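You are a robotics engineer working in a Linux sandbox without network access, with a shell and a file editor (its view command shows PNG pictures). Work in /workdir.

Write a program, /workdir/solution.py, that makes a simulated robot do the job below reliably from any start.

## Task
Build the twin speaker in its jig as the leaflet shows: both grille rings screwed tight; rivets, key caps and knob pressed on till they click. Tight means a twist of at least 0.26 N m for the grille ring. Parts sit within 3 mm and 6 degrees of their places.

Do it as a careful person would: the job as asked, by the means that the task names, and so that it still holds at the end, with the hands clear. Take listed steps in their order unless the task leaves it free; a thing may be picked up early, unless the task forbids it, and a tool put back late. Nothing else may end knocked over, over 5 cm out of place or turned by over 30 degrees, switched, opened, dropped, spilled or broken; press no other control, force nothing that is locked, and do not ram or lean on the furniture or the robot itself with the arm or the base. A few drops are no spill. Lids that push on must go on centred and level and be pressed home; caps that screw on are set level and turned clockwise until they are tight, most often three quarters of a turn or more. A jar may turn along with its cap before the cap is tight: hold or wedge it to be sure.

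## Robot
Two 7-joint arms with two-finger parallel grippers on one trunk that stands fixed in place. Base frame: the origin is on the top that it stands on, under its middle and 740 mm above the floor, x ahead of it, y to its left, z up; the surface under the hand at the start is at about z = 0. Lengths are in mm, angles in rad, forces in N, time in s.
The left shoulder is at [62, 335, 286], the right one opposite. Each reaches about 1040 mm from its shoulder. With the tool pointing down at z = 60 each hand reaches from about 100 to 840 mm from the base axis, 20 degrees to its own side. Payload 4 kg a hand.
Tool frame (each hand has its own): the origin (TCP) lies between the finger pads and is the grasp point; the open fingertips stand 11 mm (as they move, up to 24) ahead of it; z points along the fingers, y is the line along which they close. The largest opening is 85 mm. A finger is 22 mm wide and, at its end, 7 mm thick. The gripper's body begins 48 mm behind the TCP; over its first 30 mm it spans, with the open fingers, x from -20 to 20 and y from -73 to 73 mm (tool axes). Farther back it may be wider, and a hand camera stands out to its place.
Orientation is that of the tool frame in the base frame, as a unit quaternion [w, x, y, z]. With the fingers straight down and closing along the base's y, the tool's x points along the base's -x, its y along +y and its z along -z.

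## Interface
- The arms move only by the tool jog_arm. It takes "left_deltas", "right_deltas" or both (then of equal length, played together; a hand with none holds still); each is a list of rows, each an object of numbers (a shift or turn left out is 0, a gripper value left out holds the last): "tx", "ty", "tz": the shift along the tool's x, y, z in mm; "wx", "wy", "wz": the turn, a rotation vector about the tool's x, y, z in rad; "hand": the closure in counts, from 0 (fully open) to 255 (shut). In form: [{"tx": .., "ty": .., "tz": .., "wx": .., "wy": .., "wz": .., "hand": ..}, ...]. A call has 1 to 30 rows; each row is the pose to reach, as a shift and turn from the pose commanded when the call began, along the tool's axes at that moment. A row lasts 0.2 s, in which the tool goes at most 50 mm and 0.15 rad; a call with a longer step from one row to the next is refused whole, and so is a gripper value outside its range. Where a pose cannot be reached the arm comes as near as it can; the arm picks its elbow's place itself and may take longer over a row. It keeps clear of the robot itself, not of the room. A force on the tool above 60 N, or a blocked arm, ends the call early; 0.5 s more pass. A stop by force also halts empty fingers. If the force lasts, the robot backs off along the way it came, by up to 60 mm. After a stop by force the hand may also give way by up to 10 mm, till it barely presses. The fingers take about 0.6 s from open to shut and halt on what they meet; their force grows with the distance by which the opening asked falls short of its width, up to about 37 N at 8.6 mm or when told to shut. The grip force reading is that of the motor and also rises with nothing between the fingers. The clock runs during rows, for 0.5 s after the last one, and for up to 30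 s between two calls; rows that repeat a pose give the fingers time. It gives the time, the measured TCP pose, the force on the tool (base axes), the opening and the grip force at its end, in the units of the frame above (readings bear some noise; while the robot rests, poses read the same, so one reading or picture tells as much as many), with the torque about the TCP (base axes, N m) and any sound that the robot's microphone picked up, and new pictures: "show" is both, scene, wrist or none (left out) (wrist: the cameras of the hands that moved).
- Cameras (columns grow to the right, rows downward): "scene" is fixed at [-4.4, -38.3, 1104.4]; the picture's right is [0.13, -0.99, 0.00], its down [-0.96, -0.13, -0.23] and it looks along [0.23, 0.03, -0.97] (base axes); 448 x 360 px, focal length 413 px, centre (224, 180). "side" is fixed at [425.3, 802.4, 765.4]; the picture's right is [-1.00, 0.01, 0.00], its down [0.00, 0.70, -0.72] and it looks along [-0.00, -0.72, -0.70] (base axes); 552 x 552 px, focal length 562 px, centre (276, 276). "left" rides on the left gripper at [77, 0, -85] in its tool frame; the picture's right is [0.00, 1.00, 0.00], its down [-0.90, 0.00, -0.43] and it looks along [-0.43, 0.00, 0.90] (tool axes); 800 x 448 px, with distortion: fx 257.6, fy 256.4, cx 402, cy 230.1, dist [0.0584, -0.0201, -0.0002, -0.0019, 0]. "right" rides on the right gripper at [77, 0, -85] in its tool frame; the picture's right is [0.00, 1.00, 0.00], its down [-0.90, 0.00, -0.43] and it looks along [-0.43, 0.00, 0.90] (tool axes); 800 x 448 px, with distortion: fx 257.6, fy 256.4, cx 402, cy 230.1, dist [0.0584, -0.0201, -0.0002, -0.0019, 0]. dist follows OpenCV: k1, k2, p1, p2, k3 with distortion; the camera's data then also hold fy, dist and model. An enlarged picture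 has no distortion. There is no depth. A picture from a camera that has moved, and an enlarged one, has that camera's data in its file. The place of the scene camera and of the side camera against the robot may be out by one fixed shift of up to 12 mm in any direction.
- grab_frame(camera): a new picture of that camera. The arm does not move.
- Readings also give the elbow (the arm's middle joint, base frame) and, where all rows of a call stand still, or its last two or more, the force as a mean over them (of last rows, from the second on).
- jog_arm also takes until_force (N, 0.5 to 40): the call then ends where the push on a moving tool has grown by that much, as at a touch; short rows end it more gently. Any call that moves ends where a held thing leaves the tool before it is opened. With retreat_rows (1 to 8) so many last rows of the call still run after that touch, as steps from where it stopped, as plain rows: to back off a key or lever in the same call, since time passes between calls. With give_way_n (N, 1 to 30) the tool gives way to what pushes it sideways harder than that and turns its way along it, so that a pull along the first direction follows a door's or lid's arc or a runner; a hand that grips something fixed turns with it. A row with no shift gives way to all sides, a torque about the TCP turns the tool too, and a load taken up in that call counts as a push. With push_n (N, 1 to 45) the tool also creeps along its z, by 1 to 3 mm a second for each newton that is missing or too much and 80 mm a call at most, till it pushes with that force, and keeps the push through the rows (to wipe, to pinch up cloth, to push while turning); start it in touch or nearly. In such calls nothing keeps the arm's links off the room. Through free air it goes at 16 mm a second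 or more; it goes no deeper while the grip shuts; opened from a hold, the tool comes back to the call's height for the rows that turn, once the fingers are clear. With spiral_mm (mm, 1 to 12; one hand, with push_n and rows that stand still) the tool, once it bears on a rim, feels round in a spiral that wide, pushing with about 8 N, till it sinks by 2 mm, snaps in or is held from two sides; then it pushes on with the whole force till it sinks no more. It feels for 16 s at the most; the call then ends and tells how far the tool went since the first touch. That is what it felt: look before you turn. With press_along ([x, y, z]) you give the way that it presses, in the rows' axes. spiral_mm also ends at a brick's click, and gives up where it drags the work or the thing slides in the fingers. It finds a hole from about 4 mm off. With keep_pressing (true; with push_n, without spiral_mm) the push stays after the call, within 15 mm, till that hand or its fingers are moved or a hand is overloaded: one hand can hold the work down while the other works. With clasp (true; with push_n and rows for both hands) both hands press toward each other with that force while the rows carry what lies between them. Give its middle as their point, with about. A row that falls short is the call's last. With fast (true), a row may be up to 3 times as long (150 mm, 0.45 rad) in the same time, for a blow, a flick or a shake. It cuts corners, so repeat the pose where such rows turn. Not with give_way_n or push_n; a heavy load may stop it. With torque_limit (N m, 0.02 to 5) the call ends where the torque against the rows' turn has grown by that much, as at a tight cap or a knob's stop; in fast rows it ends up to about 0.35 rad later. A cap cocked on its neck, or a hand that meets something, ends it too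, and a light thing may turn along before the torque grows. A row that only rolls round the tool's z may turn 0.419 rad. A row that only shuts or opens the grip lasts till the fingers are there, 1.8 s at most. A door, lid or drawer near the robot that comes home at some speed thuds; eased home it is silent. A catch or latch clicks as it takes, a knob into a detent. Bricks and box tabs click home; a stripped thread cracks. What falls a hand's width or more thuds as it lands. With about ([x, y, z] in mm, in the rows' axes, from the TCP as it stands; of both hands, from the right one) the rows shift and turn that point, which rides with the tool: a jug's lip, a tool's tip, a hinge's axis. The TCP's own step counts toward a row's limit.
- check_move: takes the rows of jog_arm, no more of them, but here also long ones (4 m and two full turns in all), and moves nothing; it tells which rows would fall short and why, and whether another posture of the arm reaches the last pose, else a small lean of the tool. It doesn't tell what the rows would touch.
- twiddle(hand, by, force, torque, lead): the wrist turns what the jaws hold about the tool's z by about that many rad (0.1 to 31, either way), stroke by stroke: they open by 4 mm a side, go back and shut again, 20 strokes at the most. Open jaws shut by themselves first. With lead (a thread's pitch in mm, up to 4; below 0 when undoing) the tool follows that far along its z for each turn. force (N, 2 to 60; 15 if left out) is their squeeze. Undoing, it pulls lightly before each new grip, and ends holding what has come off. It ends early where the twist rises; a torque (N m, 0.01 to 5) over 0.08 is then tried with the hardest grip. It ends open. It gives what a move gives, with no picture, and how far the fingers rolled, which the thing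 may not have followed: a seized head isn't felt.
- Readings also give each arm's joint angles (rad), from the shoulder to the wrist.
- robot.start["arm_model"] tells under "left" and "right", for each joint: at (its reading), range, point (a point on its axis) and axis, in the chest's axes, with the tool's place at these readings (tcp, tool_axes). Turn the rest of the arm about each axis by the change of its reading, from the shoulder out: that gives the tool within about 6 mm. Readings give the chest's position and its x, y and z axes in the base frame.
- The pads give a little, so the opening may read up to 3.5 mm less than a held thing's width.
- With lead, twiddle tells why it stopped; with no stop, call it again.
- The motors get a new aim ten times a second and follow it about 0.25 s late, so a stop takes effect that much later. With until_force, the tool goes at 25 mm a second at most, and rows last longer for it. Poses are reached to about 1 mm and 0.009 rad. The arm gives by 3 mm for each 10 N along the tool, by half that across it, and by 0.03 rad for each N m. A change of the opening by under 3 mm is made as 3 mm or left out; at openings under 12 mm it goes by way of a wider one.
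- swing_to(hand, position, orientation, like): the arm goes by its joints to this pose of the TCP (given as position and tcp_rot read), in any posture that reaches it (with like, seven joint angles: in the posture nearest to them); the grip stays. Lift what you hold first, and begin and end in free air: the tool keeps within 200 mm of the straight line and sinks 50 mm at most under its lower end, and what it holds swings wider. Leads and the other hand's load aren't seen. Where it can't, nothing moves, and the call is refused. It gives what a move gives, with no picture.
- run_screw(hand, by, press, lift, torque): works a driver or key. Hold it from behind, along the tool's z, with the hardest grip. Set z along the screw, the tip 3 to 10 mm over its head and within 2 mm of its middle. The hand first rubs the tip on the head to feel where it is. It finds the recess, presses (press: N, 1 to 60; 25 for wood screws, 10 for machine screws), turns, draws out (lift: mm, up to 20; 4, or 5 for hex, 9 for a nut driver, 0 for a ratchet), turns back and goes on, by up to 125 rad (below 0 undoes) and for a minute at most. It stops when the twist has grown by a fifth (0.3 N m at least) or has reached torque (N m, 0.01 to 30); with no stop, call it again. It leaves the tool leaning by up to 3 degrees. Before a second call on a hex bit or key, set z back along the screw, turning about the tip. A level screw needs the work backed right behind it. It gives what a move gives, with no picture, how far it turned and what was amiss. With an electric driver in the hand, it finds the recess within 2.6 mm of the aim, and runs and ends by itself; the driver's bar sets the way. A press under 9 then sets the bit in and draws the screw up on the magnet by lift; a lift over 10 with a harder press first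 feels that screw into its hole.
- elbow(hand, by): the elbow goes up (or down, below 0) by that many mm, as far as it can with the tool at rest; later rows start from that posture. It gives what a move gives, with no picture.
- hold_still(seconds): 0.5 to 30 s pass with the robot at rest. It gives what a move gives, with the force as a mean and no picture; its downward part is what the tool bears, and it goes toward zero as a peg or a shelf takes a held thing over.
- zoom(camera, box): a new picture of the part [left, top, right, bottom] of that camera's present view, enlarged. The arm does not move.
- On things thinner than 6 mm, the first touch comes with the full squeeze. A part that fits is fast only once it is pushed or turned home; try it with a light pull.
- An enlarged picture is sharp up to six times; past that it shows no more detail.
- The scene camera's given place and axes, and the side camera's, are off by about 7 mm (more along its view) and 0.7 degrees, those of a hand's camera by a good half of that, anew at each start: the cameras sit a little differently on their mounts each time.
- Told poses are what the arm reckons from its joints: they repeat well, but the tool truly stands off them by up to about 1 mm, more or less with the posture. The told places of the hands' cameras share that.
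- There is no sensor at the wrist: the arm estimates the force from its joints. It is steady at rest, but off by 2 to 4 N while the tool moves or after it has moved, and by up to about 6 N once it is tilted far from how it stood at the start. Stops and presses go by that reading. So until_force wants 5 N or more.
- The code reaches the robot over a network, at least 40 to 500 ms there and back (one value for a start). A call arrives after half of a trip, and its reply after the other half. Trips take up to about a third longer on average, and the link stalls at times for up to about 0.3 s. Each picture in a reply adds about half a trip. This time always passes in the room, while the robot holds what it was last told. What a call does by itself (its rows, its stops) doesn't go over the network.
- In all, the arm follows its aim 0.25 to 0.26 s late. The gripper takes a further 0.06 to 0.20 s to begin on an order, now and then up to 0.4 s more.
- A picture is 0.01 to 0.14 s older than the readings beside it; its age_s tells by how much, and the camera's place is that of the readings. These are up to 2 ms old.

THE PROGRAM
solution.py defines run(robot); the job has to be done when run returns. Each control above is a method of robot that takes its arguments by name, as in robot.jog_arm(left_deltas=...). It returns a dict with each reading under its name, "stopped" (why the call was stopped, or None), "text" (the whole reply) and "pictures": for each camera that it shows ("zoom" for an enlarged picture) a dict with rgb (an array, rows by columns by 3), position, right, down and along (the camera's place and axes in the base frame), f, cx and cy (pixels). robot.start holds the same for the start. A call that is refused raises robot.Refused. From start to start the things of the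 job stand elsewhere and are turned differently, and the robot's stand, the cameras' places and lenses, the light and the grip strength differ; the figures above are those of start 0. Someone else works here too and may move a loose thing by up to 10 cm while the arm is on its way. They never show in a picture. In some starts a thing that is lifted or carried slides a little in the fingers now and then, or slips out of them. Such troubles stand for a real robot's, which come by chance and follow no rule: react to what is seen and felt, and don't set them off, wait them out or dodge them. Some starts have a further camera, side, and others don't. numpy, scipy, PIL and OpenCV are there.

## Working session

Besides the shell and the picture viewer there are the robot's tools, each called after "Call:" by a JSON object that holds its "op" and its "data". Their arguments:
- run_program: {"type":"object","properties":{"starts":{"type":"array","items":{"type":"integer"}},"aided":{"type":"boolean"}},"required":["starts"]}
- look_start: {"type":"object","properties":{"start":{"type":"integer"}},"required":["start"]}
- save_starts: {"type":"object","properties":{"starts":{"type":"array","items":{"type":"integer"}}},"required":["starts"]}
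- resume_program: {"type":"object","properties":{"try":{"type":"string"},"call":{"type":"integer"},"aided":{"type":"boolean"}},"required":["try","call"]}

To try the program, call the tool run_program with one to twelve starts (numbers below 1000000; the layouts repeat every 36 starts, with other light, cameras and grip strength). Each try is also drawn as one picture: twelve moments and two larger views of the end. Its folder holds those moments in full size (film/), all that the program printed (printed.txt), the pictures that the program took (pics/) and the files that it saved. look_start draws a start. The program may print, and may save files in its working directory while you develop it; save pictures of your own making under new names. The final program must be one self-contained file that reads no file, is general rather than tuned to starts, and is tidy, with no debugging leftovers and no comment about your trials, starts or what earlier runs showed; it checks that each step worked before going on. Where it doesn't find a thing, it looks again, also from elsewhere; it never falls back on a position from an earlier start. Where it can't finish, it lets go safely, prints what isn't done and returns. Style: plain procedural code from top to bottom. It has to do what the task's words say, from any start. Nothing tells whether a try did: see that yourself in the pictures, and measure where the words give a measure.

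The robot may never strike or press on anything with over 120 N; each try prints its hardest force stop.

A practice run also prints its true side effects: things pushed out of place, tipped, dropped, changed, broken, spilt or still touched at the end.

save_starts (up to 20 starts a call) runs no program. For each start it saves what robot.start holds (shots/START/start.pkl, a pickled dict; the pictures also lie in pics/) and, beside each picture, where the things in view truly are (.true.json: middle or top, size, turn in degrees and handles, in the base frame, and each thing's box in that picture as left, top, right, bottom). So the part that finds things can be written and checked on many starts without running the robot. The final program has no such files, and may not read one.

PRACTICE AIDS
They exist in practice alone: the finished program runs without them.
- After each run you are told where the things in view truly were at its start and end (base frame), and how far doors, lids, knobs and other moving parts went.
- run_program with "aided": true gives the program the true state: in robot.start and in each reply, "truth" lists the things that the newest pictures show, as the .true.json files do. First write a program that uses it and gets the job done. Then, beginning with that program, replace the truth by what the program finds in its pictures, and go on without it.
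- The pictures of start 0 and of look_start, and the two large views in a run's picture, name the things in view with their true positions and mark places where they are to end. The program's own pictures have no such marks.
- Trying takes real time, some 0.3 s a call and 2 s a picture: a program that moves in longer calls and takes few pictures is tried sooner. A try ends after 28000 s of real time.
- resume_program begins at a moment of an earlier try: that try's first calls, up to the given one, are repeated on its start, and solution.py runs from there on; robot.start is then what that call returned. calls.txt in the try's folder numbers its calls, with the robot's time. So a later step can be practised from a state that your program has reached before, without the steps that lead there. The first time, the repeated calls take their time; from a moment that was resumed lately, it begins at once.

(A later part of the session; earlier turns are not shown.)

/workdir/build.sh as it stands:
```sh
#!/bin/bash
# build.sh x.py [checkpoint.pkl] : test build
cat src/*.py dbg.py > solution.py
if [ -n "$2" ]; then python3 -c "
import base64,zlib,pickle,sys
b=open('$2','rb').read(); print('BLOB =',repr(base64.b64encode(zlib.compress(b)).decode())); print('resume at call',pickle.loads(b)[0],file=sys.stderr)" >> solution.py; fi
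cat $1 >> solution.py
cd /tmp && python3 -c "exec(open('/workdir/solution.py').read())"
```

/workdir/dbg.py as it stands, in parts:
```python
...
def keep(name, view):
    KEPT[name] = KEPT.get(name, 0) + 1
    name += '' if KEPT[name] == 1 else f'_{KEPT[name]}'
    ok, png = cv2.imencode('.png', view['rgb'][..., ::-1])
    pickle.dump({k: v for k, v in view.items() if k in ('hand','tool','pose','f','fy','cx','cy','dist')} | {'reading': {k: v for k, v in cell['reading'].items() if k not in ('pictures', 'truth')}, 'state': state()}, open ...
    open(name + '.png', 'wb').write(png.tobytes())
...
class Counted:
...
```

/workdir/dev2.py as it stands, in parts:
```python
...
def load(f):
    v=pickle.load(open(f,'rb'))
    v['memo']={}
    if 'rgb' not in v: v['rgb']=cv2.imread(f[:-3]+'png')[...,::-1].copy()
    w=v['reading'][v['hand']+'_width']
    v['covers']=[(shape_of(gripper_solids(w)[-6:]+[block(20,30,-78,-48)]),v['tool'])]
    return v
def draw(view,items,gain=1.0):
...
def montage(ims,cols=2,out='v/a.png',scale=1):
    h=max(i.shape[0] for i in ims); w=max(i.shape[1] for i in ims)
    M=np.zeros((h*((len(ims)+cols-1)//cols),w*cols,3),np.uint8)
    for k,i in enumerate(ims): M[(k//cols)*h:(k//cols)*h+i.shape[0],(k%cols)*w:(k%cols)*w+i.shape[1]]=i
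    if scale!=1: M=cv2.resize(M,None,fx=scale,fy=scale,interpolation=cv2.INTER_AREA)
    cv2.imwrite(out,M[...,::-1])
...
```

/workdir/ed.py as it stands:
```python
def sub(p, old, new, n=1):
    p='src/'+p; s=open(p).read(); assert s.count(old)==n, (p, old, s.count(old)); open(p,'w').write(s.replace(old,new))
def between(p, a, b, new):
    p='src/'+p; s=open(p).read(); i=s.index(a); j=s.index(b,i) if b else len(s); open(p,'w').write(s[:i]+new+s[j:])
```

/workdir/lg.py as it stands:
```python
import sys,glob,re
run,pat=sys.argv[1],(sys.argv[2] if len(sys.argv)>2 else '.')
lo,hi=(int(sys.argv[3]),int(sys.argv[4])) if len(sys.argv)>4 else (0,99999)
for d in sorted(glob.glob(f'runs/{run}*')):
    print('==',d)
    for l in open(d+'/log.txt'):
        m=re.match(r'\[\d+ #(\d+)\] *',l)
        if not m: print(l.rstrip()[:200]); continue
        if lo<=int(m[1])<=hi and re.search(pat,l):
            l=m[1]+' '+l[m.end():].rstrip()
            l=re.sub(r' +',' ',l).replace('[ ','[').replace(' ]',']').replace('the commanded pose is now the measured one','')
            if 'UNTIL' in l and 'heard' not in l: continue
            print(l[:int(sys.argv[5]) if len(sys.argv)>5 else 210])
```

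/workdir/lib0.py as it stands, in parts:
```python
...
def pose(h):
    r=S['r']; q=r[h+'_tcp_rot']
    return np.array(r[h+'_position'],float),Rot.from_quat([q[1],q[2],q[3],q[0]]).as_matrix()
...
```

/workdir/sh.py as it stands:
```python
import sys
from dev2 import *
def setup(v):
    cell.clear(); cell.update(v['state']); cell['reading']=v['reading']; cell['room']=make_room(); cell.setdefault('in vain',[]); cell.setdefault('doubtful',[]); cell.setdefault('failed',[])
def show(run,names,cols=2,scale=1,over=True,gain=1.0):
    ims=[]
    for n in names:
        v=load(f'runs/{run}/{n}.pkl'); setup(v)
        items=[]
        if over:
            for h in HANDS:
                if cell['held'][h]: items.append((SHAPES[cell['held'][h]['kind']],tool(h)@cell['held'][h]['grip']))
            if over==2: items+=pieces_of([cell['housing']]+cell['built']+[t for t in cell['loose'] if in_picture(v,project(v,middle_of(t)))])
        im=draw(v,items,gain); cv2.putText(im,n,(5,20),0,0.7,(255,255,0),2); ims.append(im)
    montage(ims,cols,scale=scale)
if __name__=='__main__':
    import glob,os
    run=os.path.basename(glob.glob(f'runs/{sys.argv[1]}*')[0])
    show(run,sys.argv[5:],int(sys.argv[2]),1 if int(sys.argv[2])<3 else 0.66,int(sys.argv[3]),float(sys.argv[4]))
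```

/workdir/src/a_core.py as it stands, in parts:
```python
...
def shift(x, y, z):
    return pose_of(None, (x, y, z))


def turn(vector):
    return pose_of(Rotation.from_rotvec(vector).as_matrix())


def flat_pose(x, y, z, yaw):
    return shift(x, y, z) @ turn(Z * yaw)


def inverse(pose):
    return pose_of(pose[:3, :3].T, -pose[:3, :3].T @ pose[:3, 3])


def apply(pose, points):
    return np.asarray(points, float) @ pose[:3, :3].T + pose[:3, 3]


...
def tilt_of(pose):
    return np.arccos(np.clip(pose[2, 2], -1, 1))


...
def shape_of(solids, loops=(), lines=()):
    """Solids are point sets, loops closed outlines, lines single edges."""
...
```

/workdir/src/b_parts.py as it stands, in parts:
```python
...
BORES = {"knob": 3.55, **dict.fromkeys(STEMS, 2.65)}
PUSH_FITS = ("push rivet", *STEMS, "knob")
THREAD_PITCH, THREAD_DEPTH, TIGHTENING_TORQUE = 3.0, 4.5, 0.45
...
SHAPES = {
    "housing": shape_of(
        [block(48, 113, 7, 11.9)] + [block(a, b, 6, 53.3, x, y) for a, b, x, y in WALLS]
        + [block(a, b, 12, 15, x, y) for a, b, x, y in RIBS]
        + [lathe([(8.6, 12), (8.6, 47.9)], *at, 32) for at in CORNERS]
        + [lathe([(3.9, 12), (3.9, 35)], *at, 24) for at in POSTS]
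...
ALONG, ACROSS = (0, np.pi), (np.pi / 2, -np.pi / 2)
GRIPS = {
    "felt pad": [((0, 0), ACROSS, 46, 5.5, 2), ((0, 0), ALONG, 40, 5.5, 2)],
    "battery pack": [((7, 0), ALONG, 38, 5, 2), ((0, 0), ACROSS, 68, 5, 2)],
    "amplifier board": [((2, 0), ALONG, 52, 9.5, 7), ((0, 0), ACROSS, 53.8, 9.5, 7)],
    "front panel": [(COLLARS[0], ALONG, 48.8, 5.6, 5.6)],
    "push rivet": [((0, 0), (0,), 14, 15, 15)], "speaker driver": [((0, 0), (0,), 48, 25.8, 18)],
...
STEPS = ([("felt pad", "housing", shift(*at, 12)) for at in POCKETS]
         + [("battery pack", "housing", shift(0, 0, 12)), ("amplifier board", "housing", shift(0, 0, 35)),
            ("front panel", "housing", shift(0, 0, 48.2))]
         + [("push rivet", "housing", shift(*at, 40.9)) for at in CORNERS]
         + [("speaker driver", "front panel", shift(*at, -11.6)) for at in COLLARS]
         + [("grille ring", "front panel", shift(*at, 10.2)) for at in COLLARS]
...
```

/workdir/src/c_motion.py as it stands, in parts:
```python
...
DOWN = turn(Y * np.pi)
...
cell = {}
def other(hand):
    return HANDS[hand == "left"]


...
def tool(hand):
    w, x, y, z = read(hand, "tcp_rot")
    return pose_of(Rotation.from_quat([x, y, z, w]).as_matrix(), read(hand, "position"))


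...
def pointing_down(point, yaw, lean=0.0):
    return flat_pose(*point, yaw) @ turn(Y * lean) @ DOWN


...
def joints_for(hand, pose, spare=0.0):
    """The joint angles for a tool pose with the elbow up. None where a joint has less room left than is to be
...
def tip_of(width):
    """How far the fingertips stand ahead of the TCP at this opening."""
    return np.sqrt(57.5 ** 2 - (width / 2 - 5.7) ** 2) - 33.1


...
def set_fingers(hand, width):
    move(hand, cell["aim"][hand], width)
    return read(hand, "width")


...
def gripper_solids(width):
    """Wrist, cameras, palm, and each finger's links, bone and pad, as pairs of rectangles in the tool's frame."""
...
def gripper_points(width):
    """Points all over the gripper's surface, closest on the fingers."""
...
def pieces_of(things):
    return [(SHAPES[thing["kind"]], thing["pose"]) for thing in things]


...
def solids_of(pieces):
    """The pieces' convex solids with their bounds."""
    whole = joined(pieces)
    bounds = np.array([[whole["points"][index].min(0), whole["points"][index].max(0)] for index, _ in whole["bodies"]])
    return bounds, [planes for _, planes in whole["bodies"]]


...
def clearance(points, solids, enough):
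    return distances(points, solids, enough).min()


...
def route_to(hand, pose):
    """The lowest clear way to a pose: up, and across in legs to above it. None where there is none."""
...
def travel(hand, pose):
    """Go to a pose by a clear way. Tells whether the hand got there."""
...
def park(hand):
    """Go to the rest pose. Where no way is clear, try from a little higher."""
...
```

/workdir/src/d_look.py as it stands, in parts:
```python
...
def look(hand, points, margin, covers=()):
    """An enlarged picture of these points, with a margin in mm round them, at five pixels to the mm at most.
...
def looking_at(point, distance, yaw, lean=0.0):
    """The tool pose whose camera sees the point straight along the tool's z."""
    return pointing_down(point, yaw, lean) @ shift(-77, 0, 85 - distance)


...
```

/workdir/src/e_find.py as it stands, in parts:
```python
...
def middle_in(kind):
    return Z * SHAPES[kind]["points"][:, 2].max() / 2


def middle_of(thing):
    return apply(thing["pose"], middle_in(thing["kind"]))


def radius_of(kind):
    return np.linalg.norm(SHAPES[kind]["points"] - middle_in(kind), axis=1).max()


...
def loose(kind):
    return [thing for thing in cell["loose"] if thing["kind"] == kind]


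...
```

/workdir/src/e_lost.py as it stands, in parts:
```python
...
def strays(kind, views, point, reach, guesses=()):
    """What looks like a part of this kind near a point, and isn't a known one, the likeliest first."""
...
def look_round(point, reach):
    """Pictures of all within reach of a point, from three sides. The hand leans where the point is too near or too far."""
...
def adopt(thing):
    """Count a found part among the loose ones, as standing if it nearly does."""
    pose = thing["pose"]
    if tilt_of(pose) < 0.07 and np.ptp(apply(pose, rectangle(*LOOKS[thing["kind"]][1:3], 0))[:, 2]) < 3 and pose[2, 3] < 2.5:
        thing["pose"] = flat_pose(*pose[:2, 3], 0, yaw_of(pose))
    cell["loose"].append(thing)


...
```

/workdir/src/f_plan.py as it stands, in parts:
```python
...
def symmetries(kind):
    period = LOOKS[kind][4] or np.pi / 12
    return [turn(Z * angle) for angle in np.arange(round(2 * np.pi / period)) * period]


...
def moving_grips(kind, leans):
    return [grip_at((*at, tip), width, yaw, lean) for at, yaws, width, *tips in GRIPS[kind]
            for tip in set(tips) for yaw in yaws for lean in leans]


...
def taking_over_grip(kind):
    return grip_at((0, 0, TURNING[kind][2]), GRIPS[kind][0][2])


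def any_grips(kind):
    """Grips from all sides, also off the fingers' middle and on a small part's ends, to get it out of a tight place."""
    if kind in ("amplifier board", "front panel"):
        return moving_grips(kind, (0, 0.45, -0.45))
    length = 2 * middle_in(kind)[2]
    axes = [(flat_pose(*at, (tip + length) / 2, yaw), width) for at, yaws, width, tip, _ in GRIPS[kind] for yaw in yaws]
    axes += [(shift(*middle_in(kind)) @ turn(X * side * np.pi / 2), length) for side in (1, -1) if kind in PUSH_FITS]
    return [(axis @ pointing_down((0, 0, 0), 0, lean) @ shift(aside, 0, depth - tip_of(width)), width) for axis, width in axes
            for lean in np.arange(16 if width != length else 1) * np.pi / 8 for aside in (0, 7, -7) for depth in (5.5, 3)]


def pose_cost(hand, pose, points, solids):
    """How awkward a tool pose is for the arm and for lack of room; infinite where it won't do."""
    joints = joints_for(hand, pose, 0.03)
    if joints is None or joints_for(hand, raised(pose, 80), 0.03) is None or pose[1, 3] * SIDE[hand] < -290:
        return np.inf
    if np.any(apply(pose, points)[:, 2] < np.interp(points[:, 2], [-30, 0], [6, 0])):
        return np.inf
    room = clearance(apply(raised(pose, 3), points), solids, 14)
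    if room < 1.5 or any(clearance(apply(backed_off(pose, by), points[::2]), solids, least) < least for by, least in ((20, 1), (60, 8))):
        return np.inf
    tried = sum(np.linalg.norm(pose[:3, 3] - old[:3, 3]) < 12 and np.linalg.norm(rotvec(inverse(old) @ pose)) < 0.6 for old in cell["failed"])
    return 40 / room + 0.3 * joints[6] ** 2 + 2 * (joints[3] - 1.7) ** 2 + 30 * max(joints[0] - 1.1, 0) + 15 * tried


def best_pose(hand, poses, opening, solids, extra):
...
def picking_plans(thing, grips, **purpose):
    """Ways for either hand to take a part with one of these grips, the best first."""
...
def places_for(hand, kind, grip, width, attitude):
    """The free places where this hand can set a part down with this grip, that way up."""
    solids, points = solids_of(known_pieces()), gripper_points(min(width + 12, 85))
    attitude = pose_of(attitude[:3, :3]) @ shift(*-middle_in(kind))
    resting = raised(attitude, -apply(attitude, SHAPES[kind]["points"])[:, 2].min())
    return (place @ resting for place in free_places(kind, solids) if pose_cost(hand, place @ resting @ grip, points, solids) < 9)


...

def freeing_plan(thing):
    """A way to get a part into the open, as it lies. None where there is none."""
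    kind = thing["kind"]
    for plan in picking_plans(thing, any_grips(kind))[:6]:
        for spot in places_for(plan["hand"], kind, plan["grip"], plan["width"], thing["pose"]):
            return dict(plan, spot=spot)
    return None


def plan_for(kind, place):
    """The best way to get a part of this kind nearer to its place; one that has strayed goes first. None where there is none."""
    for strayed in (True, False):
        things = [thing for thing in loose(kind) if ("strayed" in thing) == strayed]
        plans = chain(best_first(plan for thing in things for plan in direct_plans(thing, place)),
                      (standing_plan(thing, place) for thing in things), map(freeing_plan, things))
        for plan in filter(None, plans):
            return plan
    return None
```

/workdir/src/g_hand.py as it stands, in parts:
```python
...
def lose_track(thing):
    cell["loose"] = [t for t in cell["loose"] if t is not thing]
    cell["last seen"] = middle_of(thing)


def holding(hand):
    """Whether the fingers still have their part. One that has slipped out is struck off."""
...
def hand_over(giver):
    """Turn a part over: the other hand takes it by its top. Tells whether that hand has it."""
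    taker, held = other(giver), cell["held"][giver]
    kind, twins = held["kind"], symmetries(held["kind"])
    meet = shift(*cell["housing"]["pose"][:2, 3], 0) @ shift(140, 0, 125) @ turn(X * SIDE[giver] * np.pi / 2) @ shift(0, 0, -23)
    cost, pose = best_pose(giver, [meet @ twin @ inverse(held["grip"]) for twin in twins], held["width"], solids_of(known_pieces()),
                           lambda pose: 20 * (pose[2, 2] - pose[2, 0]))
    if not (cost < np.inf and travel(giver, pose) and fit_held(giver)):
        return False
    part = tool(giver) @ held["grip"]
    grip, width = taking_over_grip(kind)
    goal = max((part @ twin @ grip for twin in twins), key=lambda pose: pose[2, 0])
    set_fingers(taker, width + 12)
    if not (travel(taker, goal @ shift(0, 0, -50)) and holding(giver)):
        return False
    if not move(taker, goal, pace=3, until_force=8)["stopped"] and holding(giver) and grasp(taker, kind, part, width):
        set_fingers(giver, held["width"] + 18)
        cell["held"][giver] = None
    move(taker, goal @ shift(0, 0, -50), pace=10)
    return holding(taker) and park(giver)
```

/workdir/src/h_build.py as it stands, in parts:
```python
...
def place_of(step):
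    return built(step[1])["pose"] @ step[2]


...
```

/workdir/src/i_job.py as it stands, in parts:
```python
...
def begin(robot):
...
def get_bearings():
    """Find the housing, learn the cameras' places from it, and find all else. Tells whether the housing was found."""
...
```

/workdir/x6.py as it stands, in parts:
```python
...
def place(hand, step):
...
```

```bash
cd /workdir; cat > t29.py <<'E'
from sh import *
for R in ('024_start7','024_start9','024_start10','022_start58'):
    v=load(f'runs/{R}/held5.pkl'); setup(v); giver=v['hand']; taker=other(giver); held=cell['held'][giver]; kind=held['kind']
    part = tool(giver) @ held["grip"]; grip, width = taking_over_grip(kind)
    goal = max((part @ twin @ grip for twin in symmetries(kind)), key=lambda pose: pose[2, 0])
    cell['reading'][taker+'_width']=26
    p=goal@shift(0,0,-50)
    r=route_to(taker,p)
    print(R,giver,tool(giver)[:3,3],joints_for(giver,tool(giver)),'taker',p[:3,3],joints_for(taker,p),joints_for(taker,p,-1),r and [(l[0][:3,3].round(),l[-1][:3,3].round()) for l in r])
E
python3 t29.py
```

```text
024_start7 right [450.5  52.8 124.9] [ 0.19  1.2   0.    1.93 -1.76  1.57  2.61] taker [450.44 156.59 124.6 ] None [-0.34  1.2   0.    1.87 -1.24  1.59  3.08] [(array([400., 460., 345.]), array([425., 308., 302.])), (array([425., 308., 302.]), array([450., 157., 259.]))]
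024_start9 right [450.9 -46.7 124.3] [-0.07  1.2   0.    1.94 -1.5   1.57 -2.61] taker [451.01  57.35 124.62] None [-0.09  1.2   0.    1.94 -1.47  1.57  3.14] [(array([400., 460., 345.]), array([413., 360., 339.])), (array([413., 360., 339.]), array([425., 259., 332.])), (array([425., 259., 332.]), array([451.,  57., 319.]))]
024_start10 right [449.9  53.1 124.9] [ 0.19  1.19  0.    1.93 -1.76  1.56  2.6 ] taker [450.1  156.69 124.44] None [-0.34  1.2   0.    1.87 -1.24  1.6   3.08] [(array([400., 460., 345.]), array([425., 308., 302.])), (array([425., 308., 302.]), array([450., 157., 260.]))]
022_start58 right [400.   53.2 124.4] [ 0.21  1.21  0.    2.08 -1.78  1.61 -2.47] taker [400.15 156.59 124.92] None [-0.38  1.2   0.    2.02 -1.19  1.54 -3.07] [(array([400., 460., 345.]), array([400., 384., 338.])), (array([400., 384., 338.]), array([400., 308., 332.])), (array([400., 308., 332.]), array([400., 157., 319.]))]
```

```bash
cd /workdir; python3 -c "
import pickle
s=pickle.load(open('shots/3/start.pkl','rb')); print(s['arm_model']['left']['range'],s['arm_model']['right']['range'])
import glob
for R in ('022_start58','022_start39','022_start76','022_start65'):
  for n in ('held5_2','held5','base5'):
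    v=pickle.load(open(f'runs/{R}/{n}.pkl','rb')); r=v['reading']; print(R,n,r['left_joint angles'],r['right_joint angles'])
"; python3 lg.py 022_start58 . 252 264 200; sed -n 250,262p runs/022_start58/calls.txt | tr '\n' ';'
```

```text
[[-3.05433, 3.05433], [-2.19911, 2.19911], [-3.05433, 3.05433], [0.03491, 2.53073], [-3.05433, 3.05433], [-2.04204, 2.04204], [-3.05433, 3.05433]] [[-3.05433, 3.05433], [-2.19911, 2.19911], [-3.05433, 3.05433], [0.03491, 2.53073], [-3.05433, 3.05433], [-2.04204, 2.04204], [-3.05433, 3.05433]]
022_start58 held5_2 [0.508, 0.29, -0.021, 2.342, 0.01, 0.51, 1.299] [-0.36, 0.126, 0.012, 1.6, -0.002, 1.414, 0.374]
022_start58 held5 [-0.302, 0.126, 0.079, 1.6, -0.01, 1.415, 0.379] [0.182, 1.213, -0.038, 2.079, -1.77, 1.571, -2.466]
022_start58 base5 [0.508, 0.29, -0.021, 2.342, 0.01, 0.51, 1.299] [-0.36, 0.126, 0.012, 1.6, -0.002, 1.414, 0.374]
022_start39 held5_2 [-0.41, 0.127, -0.049, 1.599, 0.005, 1.414, 0.358] [1.077, 0.637, 0.024, 1.667, -0.016, 0.846, -2.62]
022_start39 held5 [-0.028, 1.21, -0.005, 2.1, -1.539, 1.56, -2.452] [-0.346, 0.124, 0.028, 1.604, -0.005, 1.412, 0.379]
022_start39 base5 [-0.41, 0.127, -0.049, 1.599, 0.005, 1.414, 0.358] [1.077, 0.637, 0.024, 1.667, -0.016, 0.846, -2.62]
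022_start76 held5_2 [-0.349, 0.129, 0.021, 1.597, 0.0, 1.417, 0.372] [1.023, 0.763, 0.0, 1.4, 0.0, 0.977, -2.592]
022_start76 held5 [0.613, 0.55, 0.028, 1.667, -0.023, 0.923, -2.142] [-0.291, 0.124, 0.091, 1.602, -0.012, 1.414, 0.382]
022_start76 base5 [-0.349, 0.129, 0.021, 1.597, 0.0, 1.417, 0.372] [1.023, 0.763, 0.0, 1.4, 0.0, 0.977, -2.592]
022_start65 held5_2 [0.682, 0.445, -0.014, 2.051, 0.012, 0.642, 1.134] [-0.405, 0.133, -0.045, 1.593, 0.007, 1.421, 0.354]
022_start65 held5 [-0.36, 0.126, 0.012, 1.6, -0.003, 1.414, 0.375] [-0.086, 1.199, -0.021, 1.953, -1.492, 1.555, -2.609]
022_start65 base5 [0.682, 0.445, -0.014, 2.051, 0.012, 0.642, 1.134] [-0.405, 0.133, -0.045, 1.593, 0.007, 1.421, 0.354]
== runs/022_start58
252 held 1.0 [-0.51 0.19 0.03] [-3.26 2.47 0.32]
259 left [400.3, 106.8, 124.8] F [-8.5, -0.2, -1.8] T [-0.18, -0.02, 1.14] w 13.7 20.6
263 place push rivet left 8.8
250 647.0 s swing_to;251 653.1 s swing_to;252 653.3 s zoom;253 654.9 s jog_arm;254 657.4 s swing_to;255 659.9 s swing_to;256 664.6 s swing_to;257 673.0 s jog_arm;258 677.1 s jog_arm;259 678.4 s jog_arm;260 679.7 s jog_arm;261 681.4 s jog_arm;262 682.4 s jog_arm;
```

```bash
cd /workdir; cat > x3.py <<'E'

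def run(robot):
    robot = Counted(robot)
    begin(robot); get_bearings()
    L = [t for t in cell['fixed'] if t['kind'] == 'leaflet'][0]['pose']
    k = 0
    for hand, y in (('left', 140), ('left', 0), ('right', -140)):
        park(other(hand))
        for z in (190, 80):
            p = apply(L, [z * 0.57, y, z])
            for lean in (0.5, 0.3, 0.7):
                pose = shift(*p) @ turn(Y * -lean) @ looking_at((0, 0, 0), 260, np.pi) @ shift(85, 0, 0)
                if travel(hand, pose):
                    keep(f'leaf{k}', look(hand, p, 62)); k += 1; break
    b = loose('battery pack')[0]
    for v in look_round(middle_of(b), 45): keep('bat', v)
E
./build.sh x3.py
```

```text
(no output)
```

Call:
{"op": "run_program", "data": {"starts": [9]}}

```text
start 9: the program ran to its end; ended at 168 s after 62 calls; force stops 0; side effects: none; picture: runs/025_start9/film.png
truly, at the start (base frame, mm): battery pack middle [318.0, 241.0, 10.0], turned 174.0 degrees; felt pad middle [157.0, 264.0, 8.0], turned 118.0 degrees; felt pad middle [141.0, 73.0, 8.0], turned -42.0 degrees; amplifier board middle [479.0, 162.0, 15.0], turned -66.0 degrees; front panel middle [453.0, 352.0, 7.0], turned 81.0 degrees; speaker driver middle [446.0, 54.0, 17.0], turned 80.0 degrees; speaker driver middle [384.0, -226.0, 17.0], turned 155.0 degrees; grille ring middle [621.0, -316.0, 10.0], turned -60.0 degrees; grille ring middle [176.0, -299.0, 10.0], turned -110.0 degrees; push rivet middle [531.0, -46.0, 12.0], turned -75.0 degrees; push rivet middle [255.0, 169.0, 12.0], turned 30.0 degrees; push rivet middle [334.0, -301.0, 12.0], turned 112.0 degrees; push rivet middle [301.0, -216.0, 12.0], turned 33.0 degrees; red key cap middle [450.0, -289.0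, 6.0], turned 75.0 degrees; white key cap middle [504.0, -190.0, 6.0], turned -176.0 degrees; yellow key cap middle [468.0, -194.0, 6.0], turned -66.0 degrees
truly, at the end (base frame, mm): battery pack middle [318.0, 241.0, 10.0], turned 174.0 degrees; felt pad middle [157.0, 264.0, 8.0], turned 118.0 degrees; felt pad middle [141.0, 73.0, 8.0], turned -42.0 degrees; amplifier board middle [479.0, 162.0, 15.0], turned -66.0 degrees; front panel middle [453.0, 352.0, 7.0], turned 81.0 degrees; speaker driver middle [446.0, 54.0, 17.0], turned 80.0 degrees; speaker driver middle [384.0, -226.0, 17.0], turned 155.0 degrees; grille ring middle [621.0, -316.0, 10.0], turned -60.0 degrees; grille ring middle [176.0, -299.0, 10.0], turned -110.0 degrees; push rivet middle [531.0, -46.0, 12.0], turned -75.0 degrees; push rivet middle [255.0, 169.0, 12.0], turned 30.0 degrees; push rivet middle [334.0, -301.0, 12.0], turned 112.0 degrees; push rivet middle [301.0, -216.0, 12.0], turned 33.0 degrees; red key cap middle [450.0, -289.0, 6.0], turned 75.0 degrees; white key cap middle [504.0, -190.0, 6.0], turned -176.0 degrees; yellow key cap middle [468.0, -194.0, 6.0], turned -66.0 degrees
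```

```bash
cd /workdir; ls runs/025*/ | grep 'leaf.*png\|bat.*png' | tr '\n' ' '; python3 sh.py 025 2 0 1.2 $(ls runs/025*/ | grep 'leaf.*png\|bat.png\|bat_2.png' | sed 's/.png//')
```

```text
bat.png bat_2.png bat_3.png leaf0.png leaf1.png leaf2.png leaf3.png leaf4.png leaf5.png 
```

View /workdir/v/a.png

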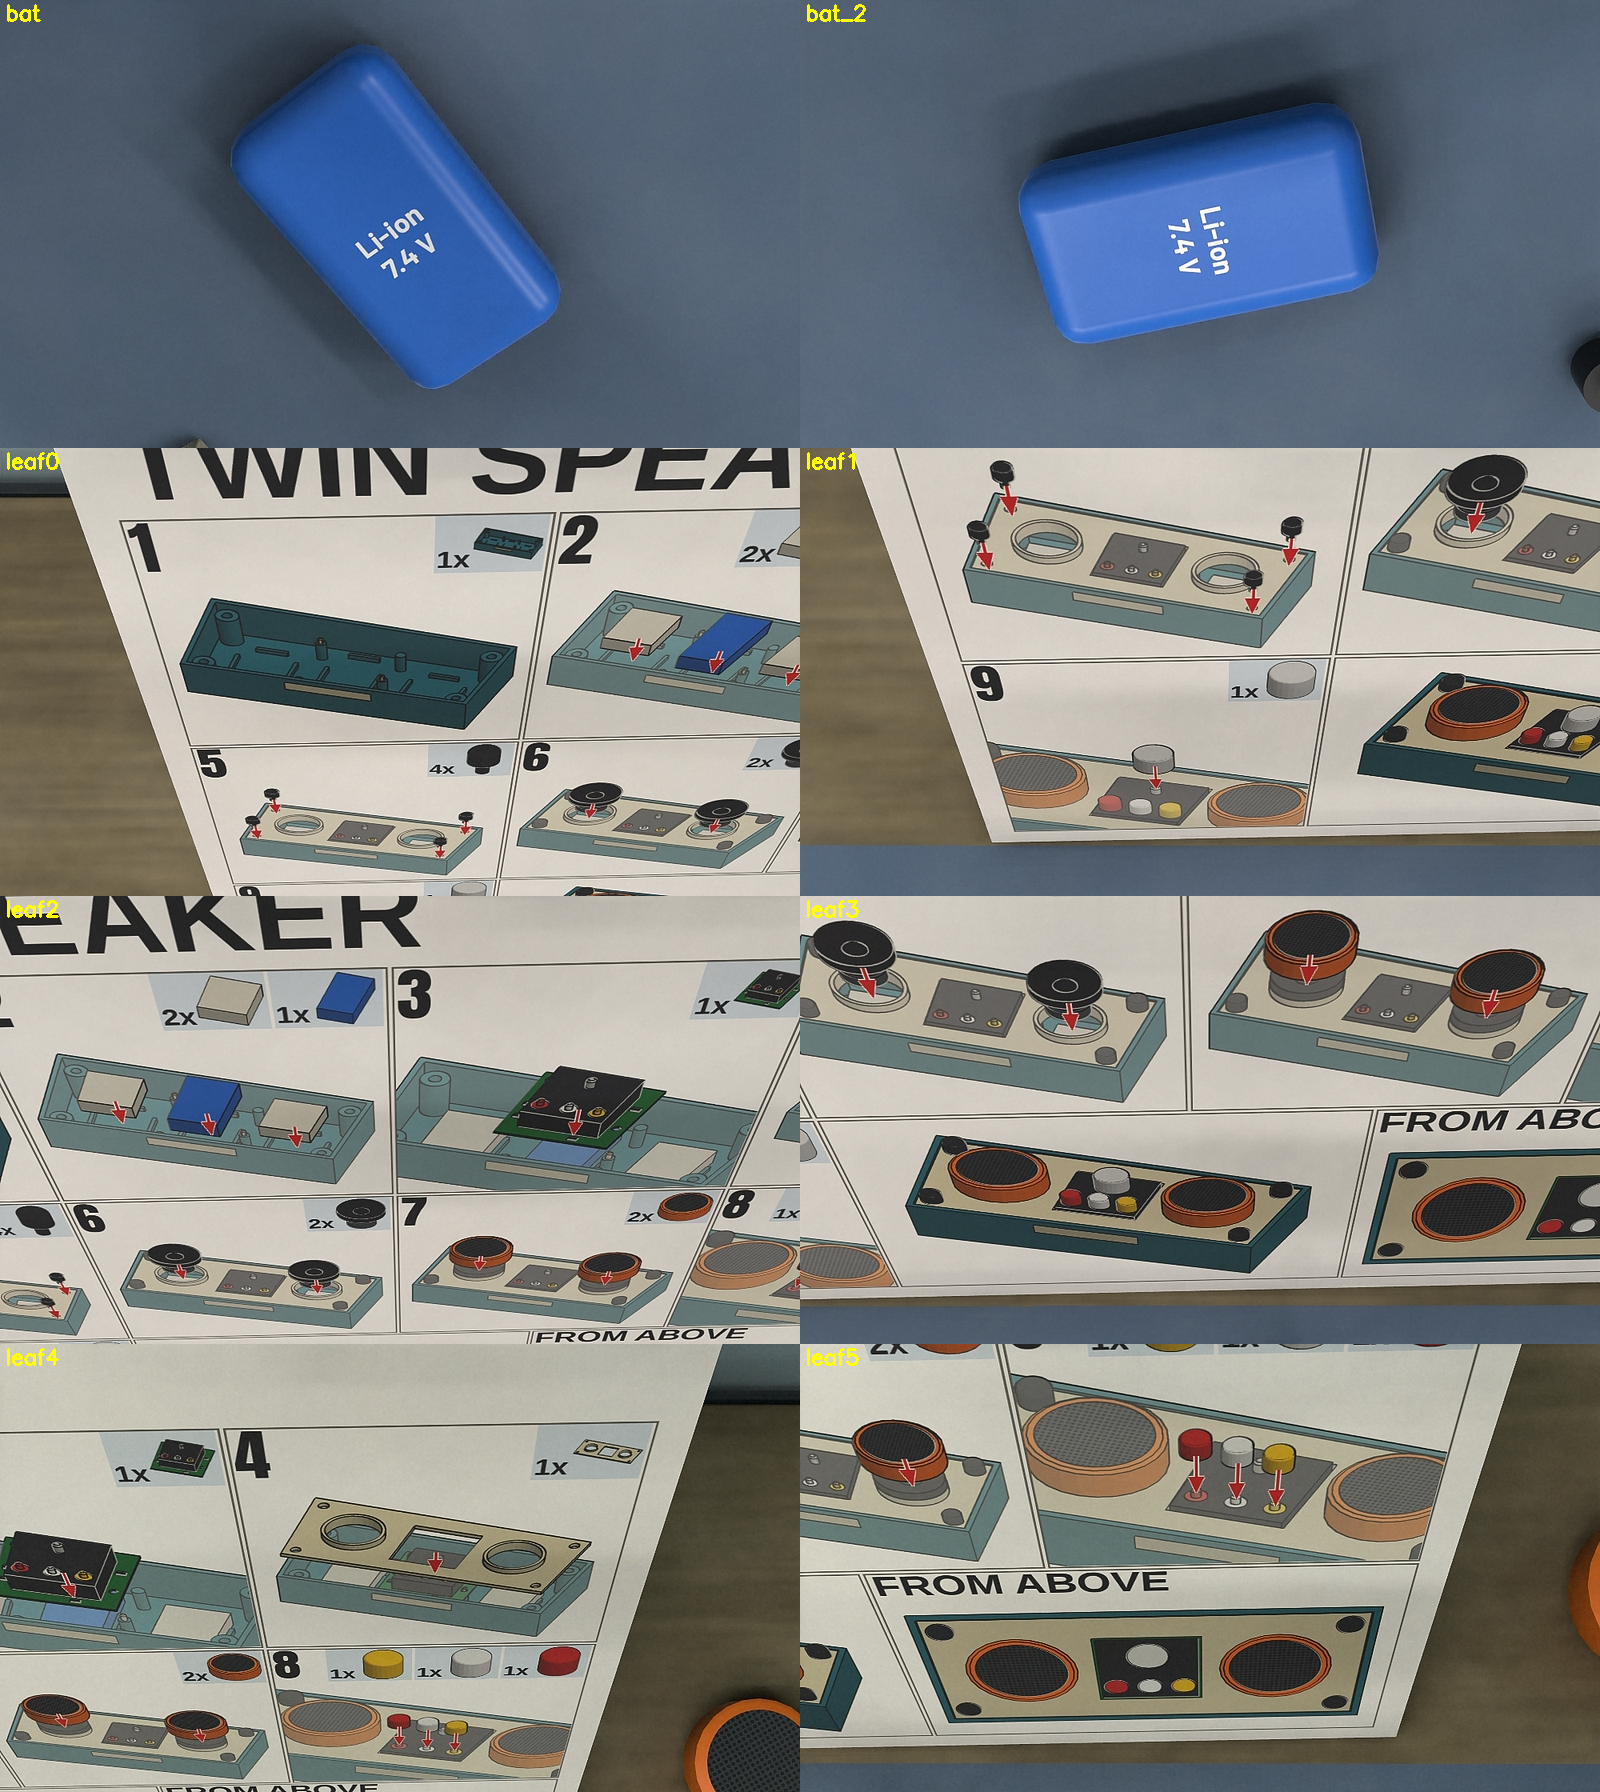

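```bash
cd /workdir; python3 - <<'E'
from ed import *
sub('g_hand.py','''    goal = max((part @ twin @ grip for twin in twins), key=lambda pose: pose[2, 0])
    set_fingers(taker, width + 12)
    if not (travel(taker, goal @ shift(0, 0, -50)) and holding(giver)):
        return False
''','''    body, points = solids_of([(shape_of(gripper_solids(held["width"])[:7]), tool(giver))]), gripper_points(width + 12)
    set_fingers(taker, width + 12)
    for goal in sorted((part @ twin @ grip for twin in twins), key=lambda pose: -pose[2, 0]):
        if joints_for(taker, goal, 0.1) is not None and clearance(apply(goal, points), body, 8) >= 8 and travel(taker, goal @ shift(0, 0, -50)):
            break
    else:
        return False
''')
between('f_plan.py','def any_grips','def pose_cost','''def any_grips(kind):
    """Grips from all sides, also off the fingers' middle and on a small part's ends, to get it out of a tight place."""
    if kind in ("amplifier board", "front panel"):
        return moving_grips(kind, (0, 0.45, -0.45))
    length = 2 * middle_in(kind)[2]
    axes = [(flat_pose(*at, (tip + length) / 2, yaw), width) for at, yaws, width, tip, _ in GRIPS[kind] for yaw in yaws]
    axes += [(shift(*middle_in(kind)) @ turn(X * side * np.pi / 2), length) for side in (1, -1) if kind in PUSH_FITS]
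    return [(axis @ pointing_down((0, 0, 0), 0, lean) @ shift(aside, 0, depth - tip_of(width)), width) for axis, width in axes
            for lean in np.arange(16 if width != length else 1) * np.pi / 8 for aside in (0, 7, -7) for depth in (5.5, 3)]


def edge_grips(kind, depth):
    """Grips on any two opposite faces of a block, reaching only so deep past its nearest edge."""
    grips = []
    for across in (np.eye(4), turn(Z * np.pi / 2), turn(X * np.pi / 2)) if kind in BLOCKS else ():
        for lean in np.arange(16) * np.pi / 8:
            pose = shift(*middle_in(kind)) @ across @ pointing_down((0, 0, 0), 0, lean)
            points = apply(inverse(pose), SHAPES[kind]["points"])
            width, edge = np.ptp(points[:, 1]), points[points[:, 2] < points[:, 2].min() + depth]
            grips += [(pose @ shift(x, 0, edge[:, 2].min() + depth - tip_of(width)) @ turn(Z * yaw), width)
                      for x in np.linspace(edge[:, 0].min() + 5, edge[:, 0].max() - 5, 3) for yaw in ALONG]
    return grips


''')
between('f_plan.py','def freeing_plan','def plan_for','''def freeing_plan(thing):
    """A way to get a part into the open, as it lies. None where there is none."""
    kind = thing["kind"]
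    for grips in (any_grips(kind), edge_grips(kind, 13), edge_grips(kind, 7)):
        for plan in picking_plans(thing, grips)[:6]:
            for spot in places_for(plan["hand"], kind, plan["grip"], plan["width"], thing["pose"]):
                return dict(plan, spot=spot)
    return None


''')
sub('b_parts.py','PUSH_FITS =','BLOCKS = ("felt pad", "battery pack")\nPUSH_FITS =')
sub('e_lost.py','''    pose = thing["pose"]
    if tilt_of(pose) < 0.07''','''    if thing["kind"] in BLOCKS and thing["pose"][2, 2] < 0:
        thing["pose"] = thing["pose"] @ shift(*2 * middle_in(thing["kind"])) @ DOWN
    pose = thing["pose"]
    if tilt_of(pose) < 0.07''')
E
cat > t30.py <<'E'
from sh import *
def fake(hand,pose,w):
    q=Rotation.from_matrix(pose[:3,:3]).as_quat(); cell['reading'].update({hand+'_position':pose[:3,3],hand+'_tcp_rot':[q[3],*q[:3]],hand+'_width':w})
R,names,kind=sys.argv[1],sys.argv[2].split(','),sys.argv[3]; pt=np.array(eval(sys.argv[4]),float)
vs=[load(glob.glob(f'runs/{R}/{n}.pkl')[0]) for n in names]; setup(vs[-1])
for v in vs: v['covers']=[(shape_of(gripper_solids(85)[6:]),v['tool'])]
th=strays(kind,vs,pt,0.15*radius_of(kind)+6)[0]; adopt(th)
montage([draw(v,pieces_of([th]),1.3) for v in vs[:2]],2,scale=.8)
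step=STEPS[len(cell['built'])]
for k in range(3):
    t=time.time(); plan=plan_for(kind,place_of(step))
    print(plan and {k:(v if k!='spot' else (v[:3,3],tilt_of(v))) for k,v in plan.items() if k not in('thing','grip')},plan and (plan['thing']['pose']@plan['grip'])[:3,2:].T,round(time.time()-t))
    if not plan or 'spot' not in plan: break
    lose_track(plan['thing']); cell['loose'].append({'kind':kind,'pose':plan['spot'],'strayed':1})
E
python3 t30.py 024_start8 f1_0_2,f1_1_2,f1_2_2 'felt pad' 311,-59,36
cat > t29.py <<'E'
from sh import *
for R in ('024_start7','024_start9','024_start10','022_start58','022_start53','022_start76','022_start54'):
    v=load(f'runs/{R}/held5.pkl'); setup(v); giver=v['hand']; taker=other(giver); held=cell['held'][giver]; kind=held['kind']
    part = tool(giver) @ held["grip"]; grip, width = taking_over_grip(kind)
    if abs(part[2,2])>.5 or part[2,3]<60: continue
    cell['reading'][taker+'_width']=26
    body, points = solids_of([(shape_of(gripper_solids(held["width"])[:7]), tool(giver))]), gripper_points(width + 12)
    for goal in sorted((part @ twin @ grip for twin in symmetries(kind)), key=lambda pose: -pose[2, 0]):
        p=goal@shift(0,0,-50)
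        if joints_for(taker, goal, 0.1) is not None and clearance(apply(goal, points), body, 8) >= 8 and joints_for(taker,p) is not None and (r:=route_to(taker,p)): break
    print(R,giver,'taker',p[:3,0],joints_for(taker,p),r and [(l[0][:3,3].round(),l[-1][:3,3].round()) for l in r][-1])
E
python3 t29.py
```

```text
strays [([311.0, -59.0, 36.0], 1.4, 0.7), ([311.0, -59.0, 36.0], 1.4, 0.7), ([313.0, -60.0, 6.0], 1.37, 0.0), ([312.0, -61.0, 49.0], 1.61, 0.35), ([306.0, -64.0, 64.0], 1.68, 0.32)]
{'cost': np.float64(13.833490282496403), 'hand': 'right', 'width': np.float64(46.00000000000001), 'opening': np.float64(58.00000000000001), 'spot': (array([ 225.21, -192.47,   19.28]), np.float64(1.4049565958259111))} [[  0.01  -0.22  -0.97]
 [310.9  -55.56  71.82]] 11
{'cost': np.float64(25.194687230446206), 'hand': 'left', 'width': 46, 'opening': 58, 'spot': (array([ 450.  , -284.65,   -0.02]), np.float64(0.0))} [[   0.02   -0.57   -0.82]
 [ 224.63 -172.24   37.66]] 1
{'cost': np.float64(12.305998019010518), 'hand': 'right', 'width': 46, 'opening': 58} [[  -0.     -0.     -1.  ]
 [ 450.   -284.65   27.21]] 0
024_start7 right taker [0.5  0.   0.87] [-0.34  1.2   0.    1.87 -1.24  1.59  2.56] (array([425., 308., 235.]), array([450., 157., 125.]))
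024_start9 right taker [ 0.5  -0.    0.87] [-0.09  1.2   0.    1.94 -1.47  1.57  2.61] (array([425., 259., 235.]), array([451.,  57., 125.]))
024_start10 right taker [-0.5   0.    0.87] [-0.34  1.2   0.    1.87 -1.24  1.6  -2.68] (array([425., 308., 235.]), array([450., 157., 124.]))
022_start58 right taker [-0.26 -0.    0.97] [-0.38  1.2   0.    2.02 -1.19  1.54 -2.81] (array([400., 308., 235.]), array([400., 157., 125.]))
022_start53 left taker [-0.5  -0.    0.87] [ 0.11  1.2   0.    1.94 -1.69  1.58 -2.62] (array([ 400., -460.,  345.]), array([450.,  24., 125.]))
022_start76 left taker [ 0.5  -0.    0.87] [-0.01  1.2   0.    1.95 -1.56  1.57  2.63] (array([ 400., -460.,  345.]), array([450., -26., 124.]))
```

View /workdir/v/a.png

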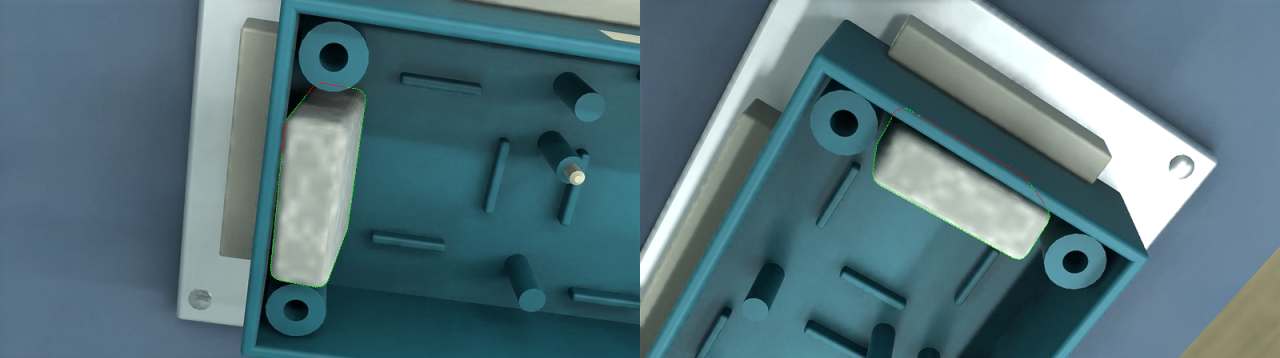

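```bash
cd /workdir && wc -l src/*.py && cat build.sh && cat x0.py && cat xd.py && cat x2.py && ls runs | tail -5
```

```text
  321 src/a_core.py
   99 src/b_parts.py
  270 src/c_motion.py
  112 src/d_look.py
  212 src/e_find.py
  154 src/e_lost.py
  169 src/f_plan.py
  162 src/g_hand.py
  124 src/h_build.py
  179 src/i_job.py
 1802 total
#!/bin/bash
# build.sh x.py [checkpoint.pkl] : test build
cat src/*.py dbg.py > solution.py
if [ -n "$2" ]; then python3 -c "
import base64,zlib,pickle,sys
b=open('$2','rb').read(); print('BLOB =',repr(base64.b64encode(zlib.compress(b)).decode())); print('resume at call',pickle.loads(b)[0],file=sys.stderr)" >> solution.py; fi
cat $1 >> solution.py
cd /tmp && python3 -c "exec(open('/workdir/solution.py').read())"


DROPS = []          # (step index, attempt filter, share of the route, extra height)
_follow, _build_in = follow, build_in
PENDING = {}
def build_in(hand, step):
    n = len(cell['built'])
    if n in PENDING and PENDING[n]:
        where = PENDING[n].pop(0)
        held = cell['held'][hand]
        cost, pose = placing_pose(hand, step[0], place_of(step), inverse(held['grip']), held['width'])
        route = route_to(hand, raised(pose, 25))
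        way = [p for leg in route for p in leg]
        if isinstance(where, float): spot = way[int(where * (len(way) - 1))]
        else: spot = shift(*where) @ pose
        travel(hand, spot)
        before = tool(hand) @ held['grip']
        set_fingers(hand, min(held['width'] + 20, 85))
        log('INJECT DROP', step[0], where, apply(before, middle_in(step[0])))
        set_fingers(hand, 0) if False else None
        lose_track({'kind': held['kind'], 'pose': before}); cell['held'][hand] = None
        return False
    return _build_in(hand, step)
import random
_run = run
def run(robot):
    rng = random.Random(int(abs(robot.start['left_position'][0]) * 10))
    for n in range(17):
        if rng.random() < 0.45: PENDING[n] = [rng.choice([0.15, 0.4, 0.6, 0.75, 0.9])]
    _run(robot)
024_start10
024_start7
024_start8
024_start9
025_start9
```

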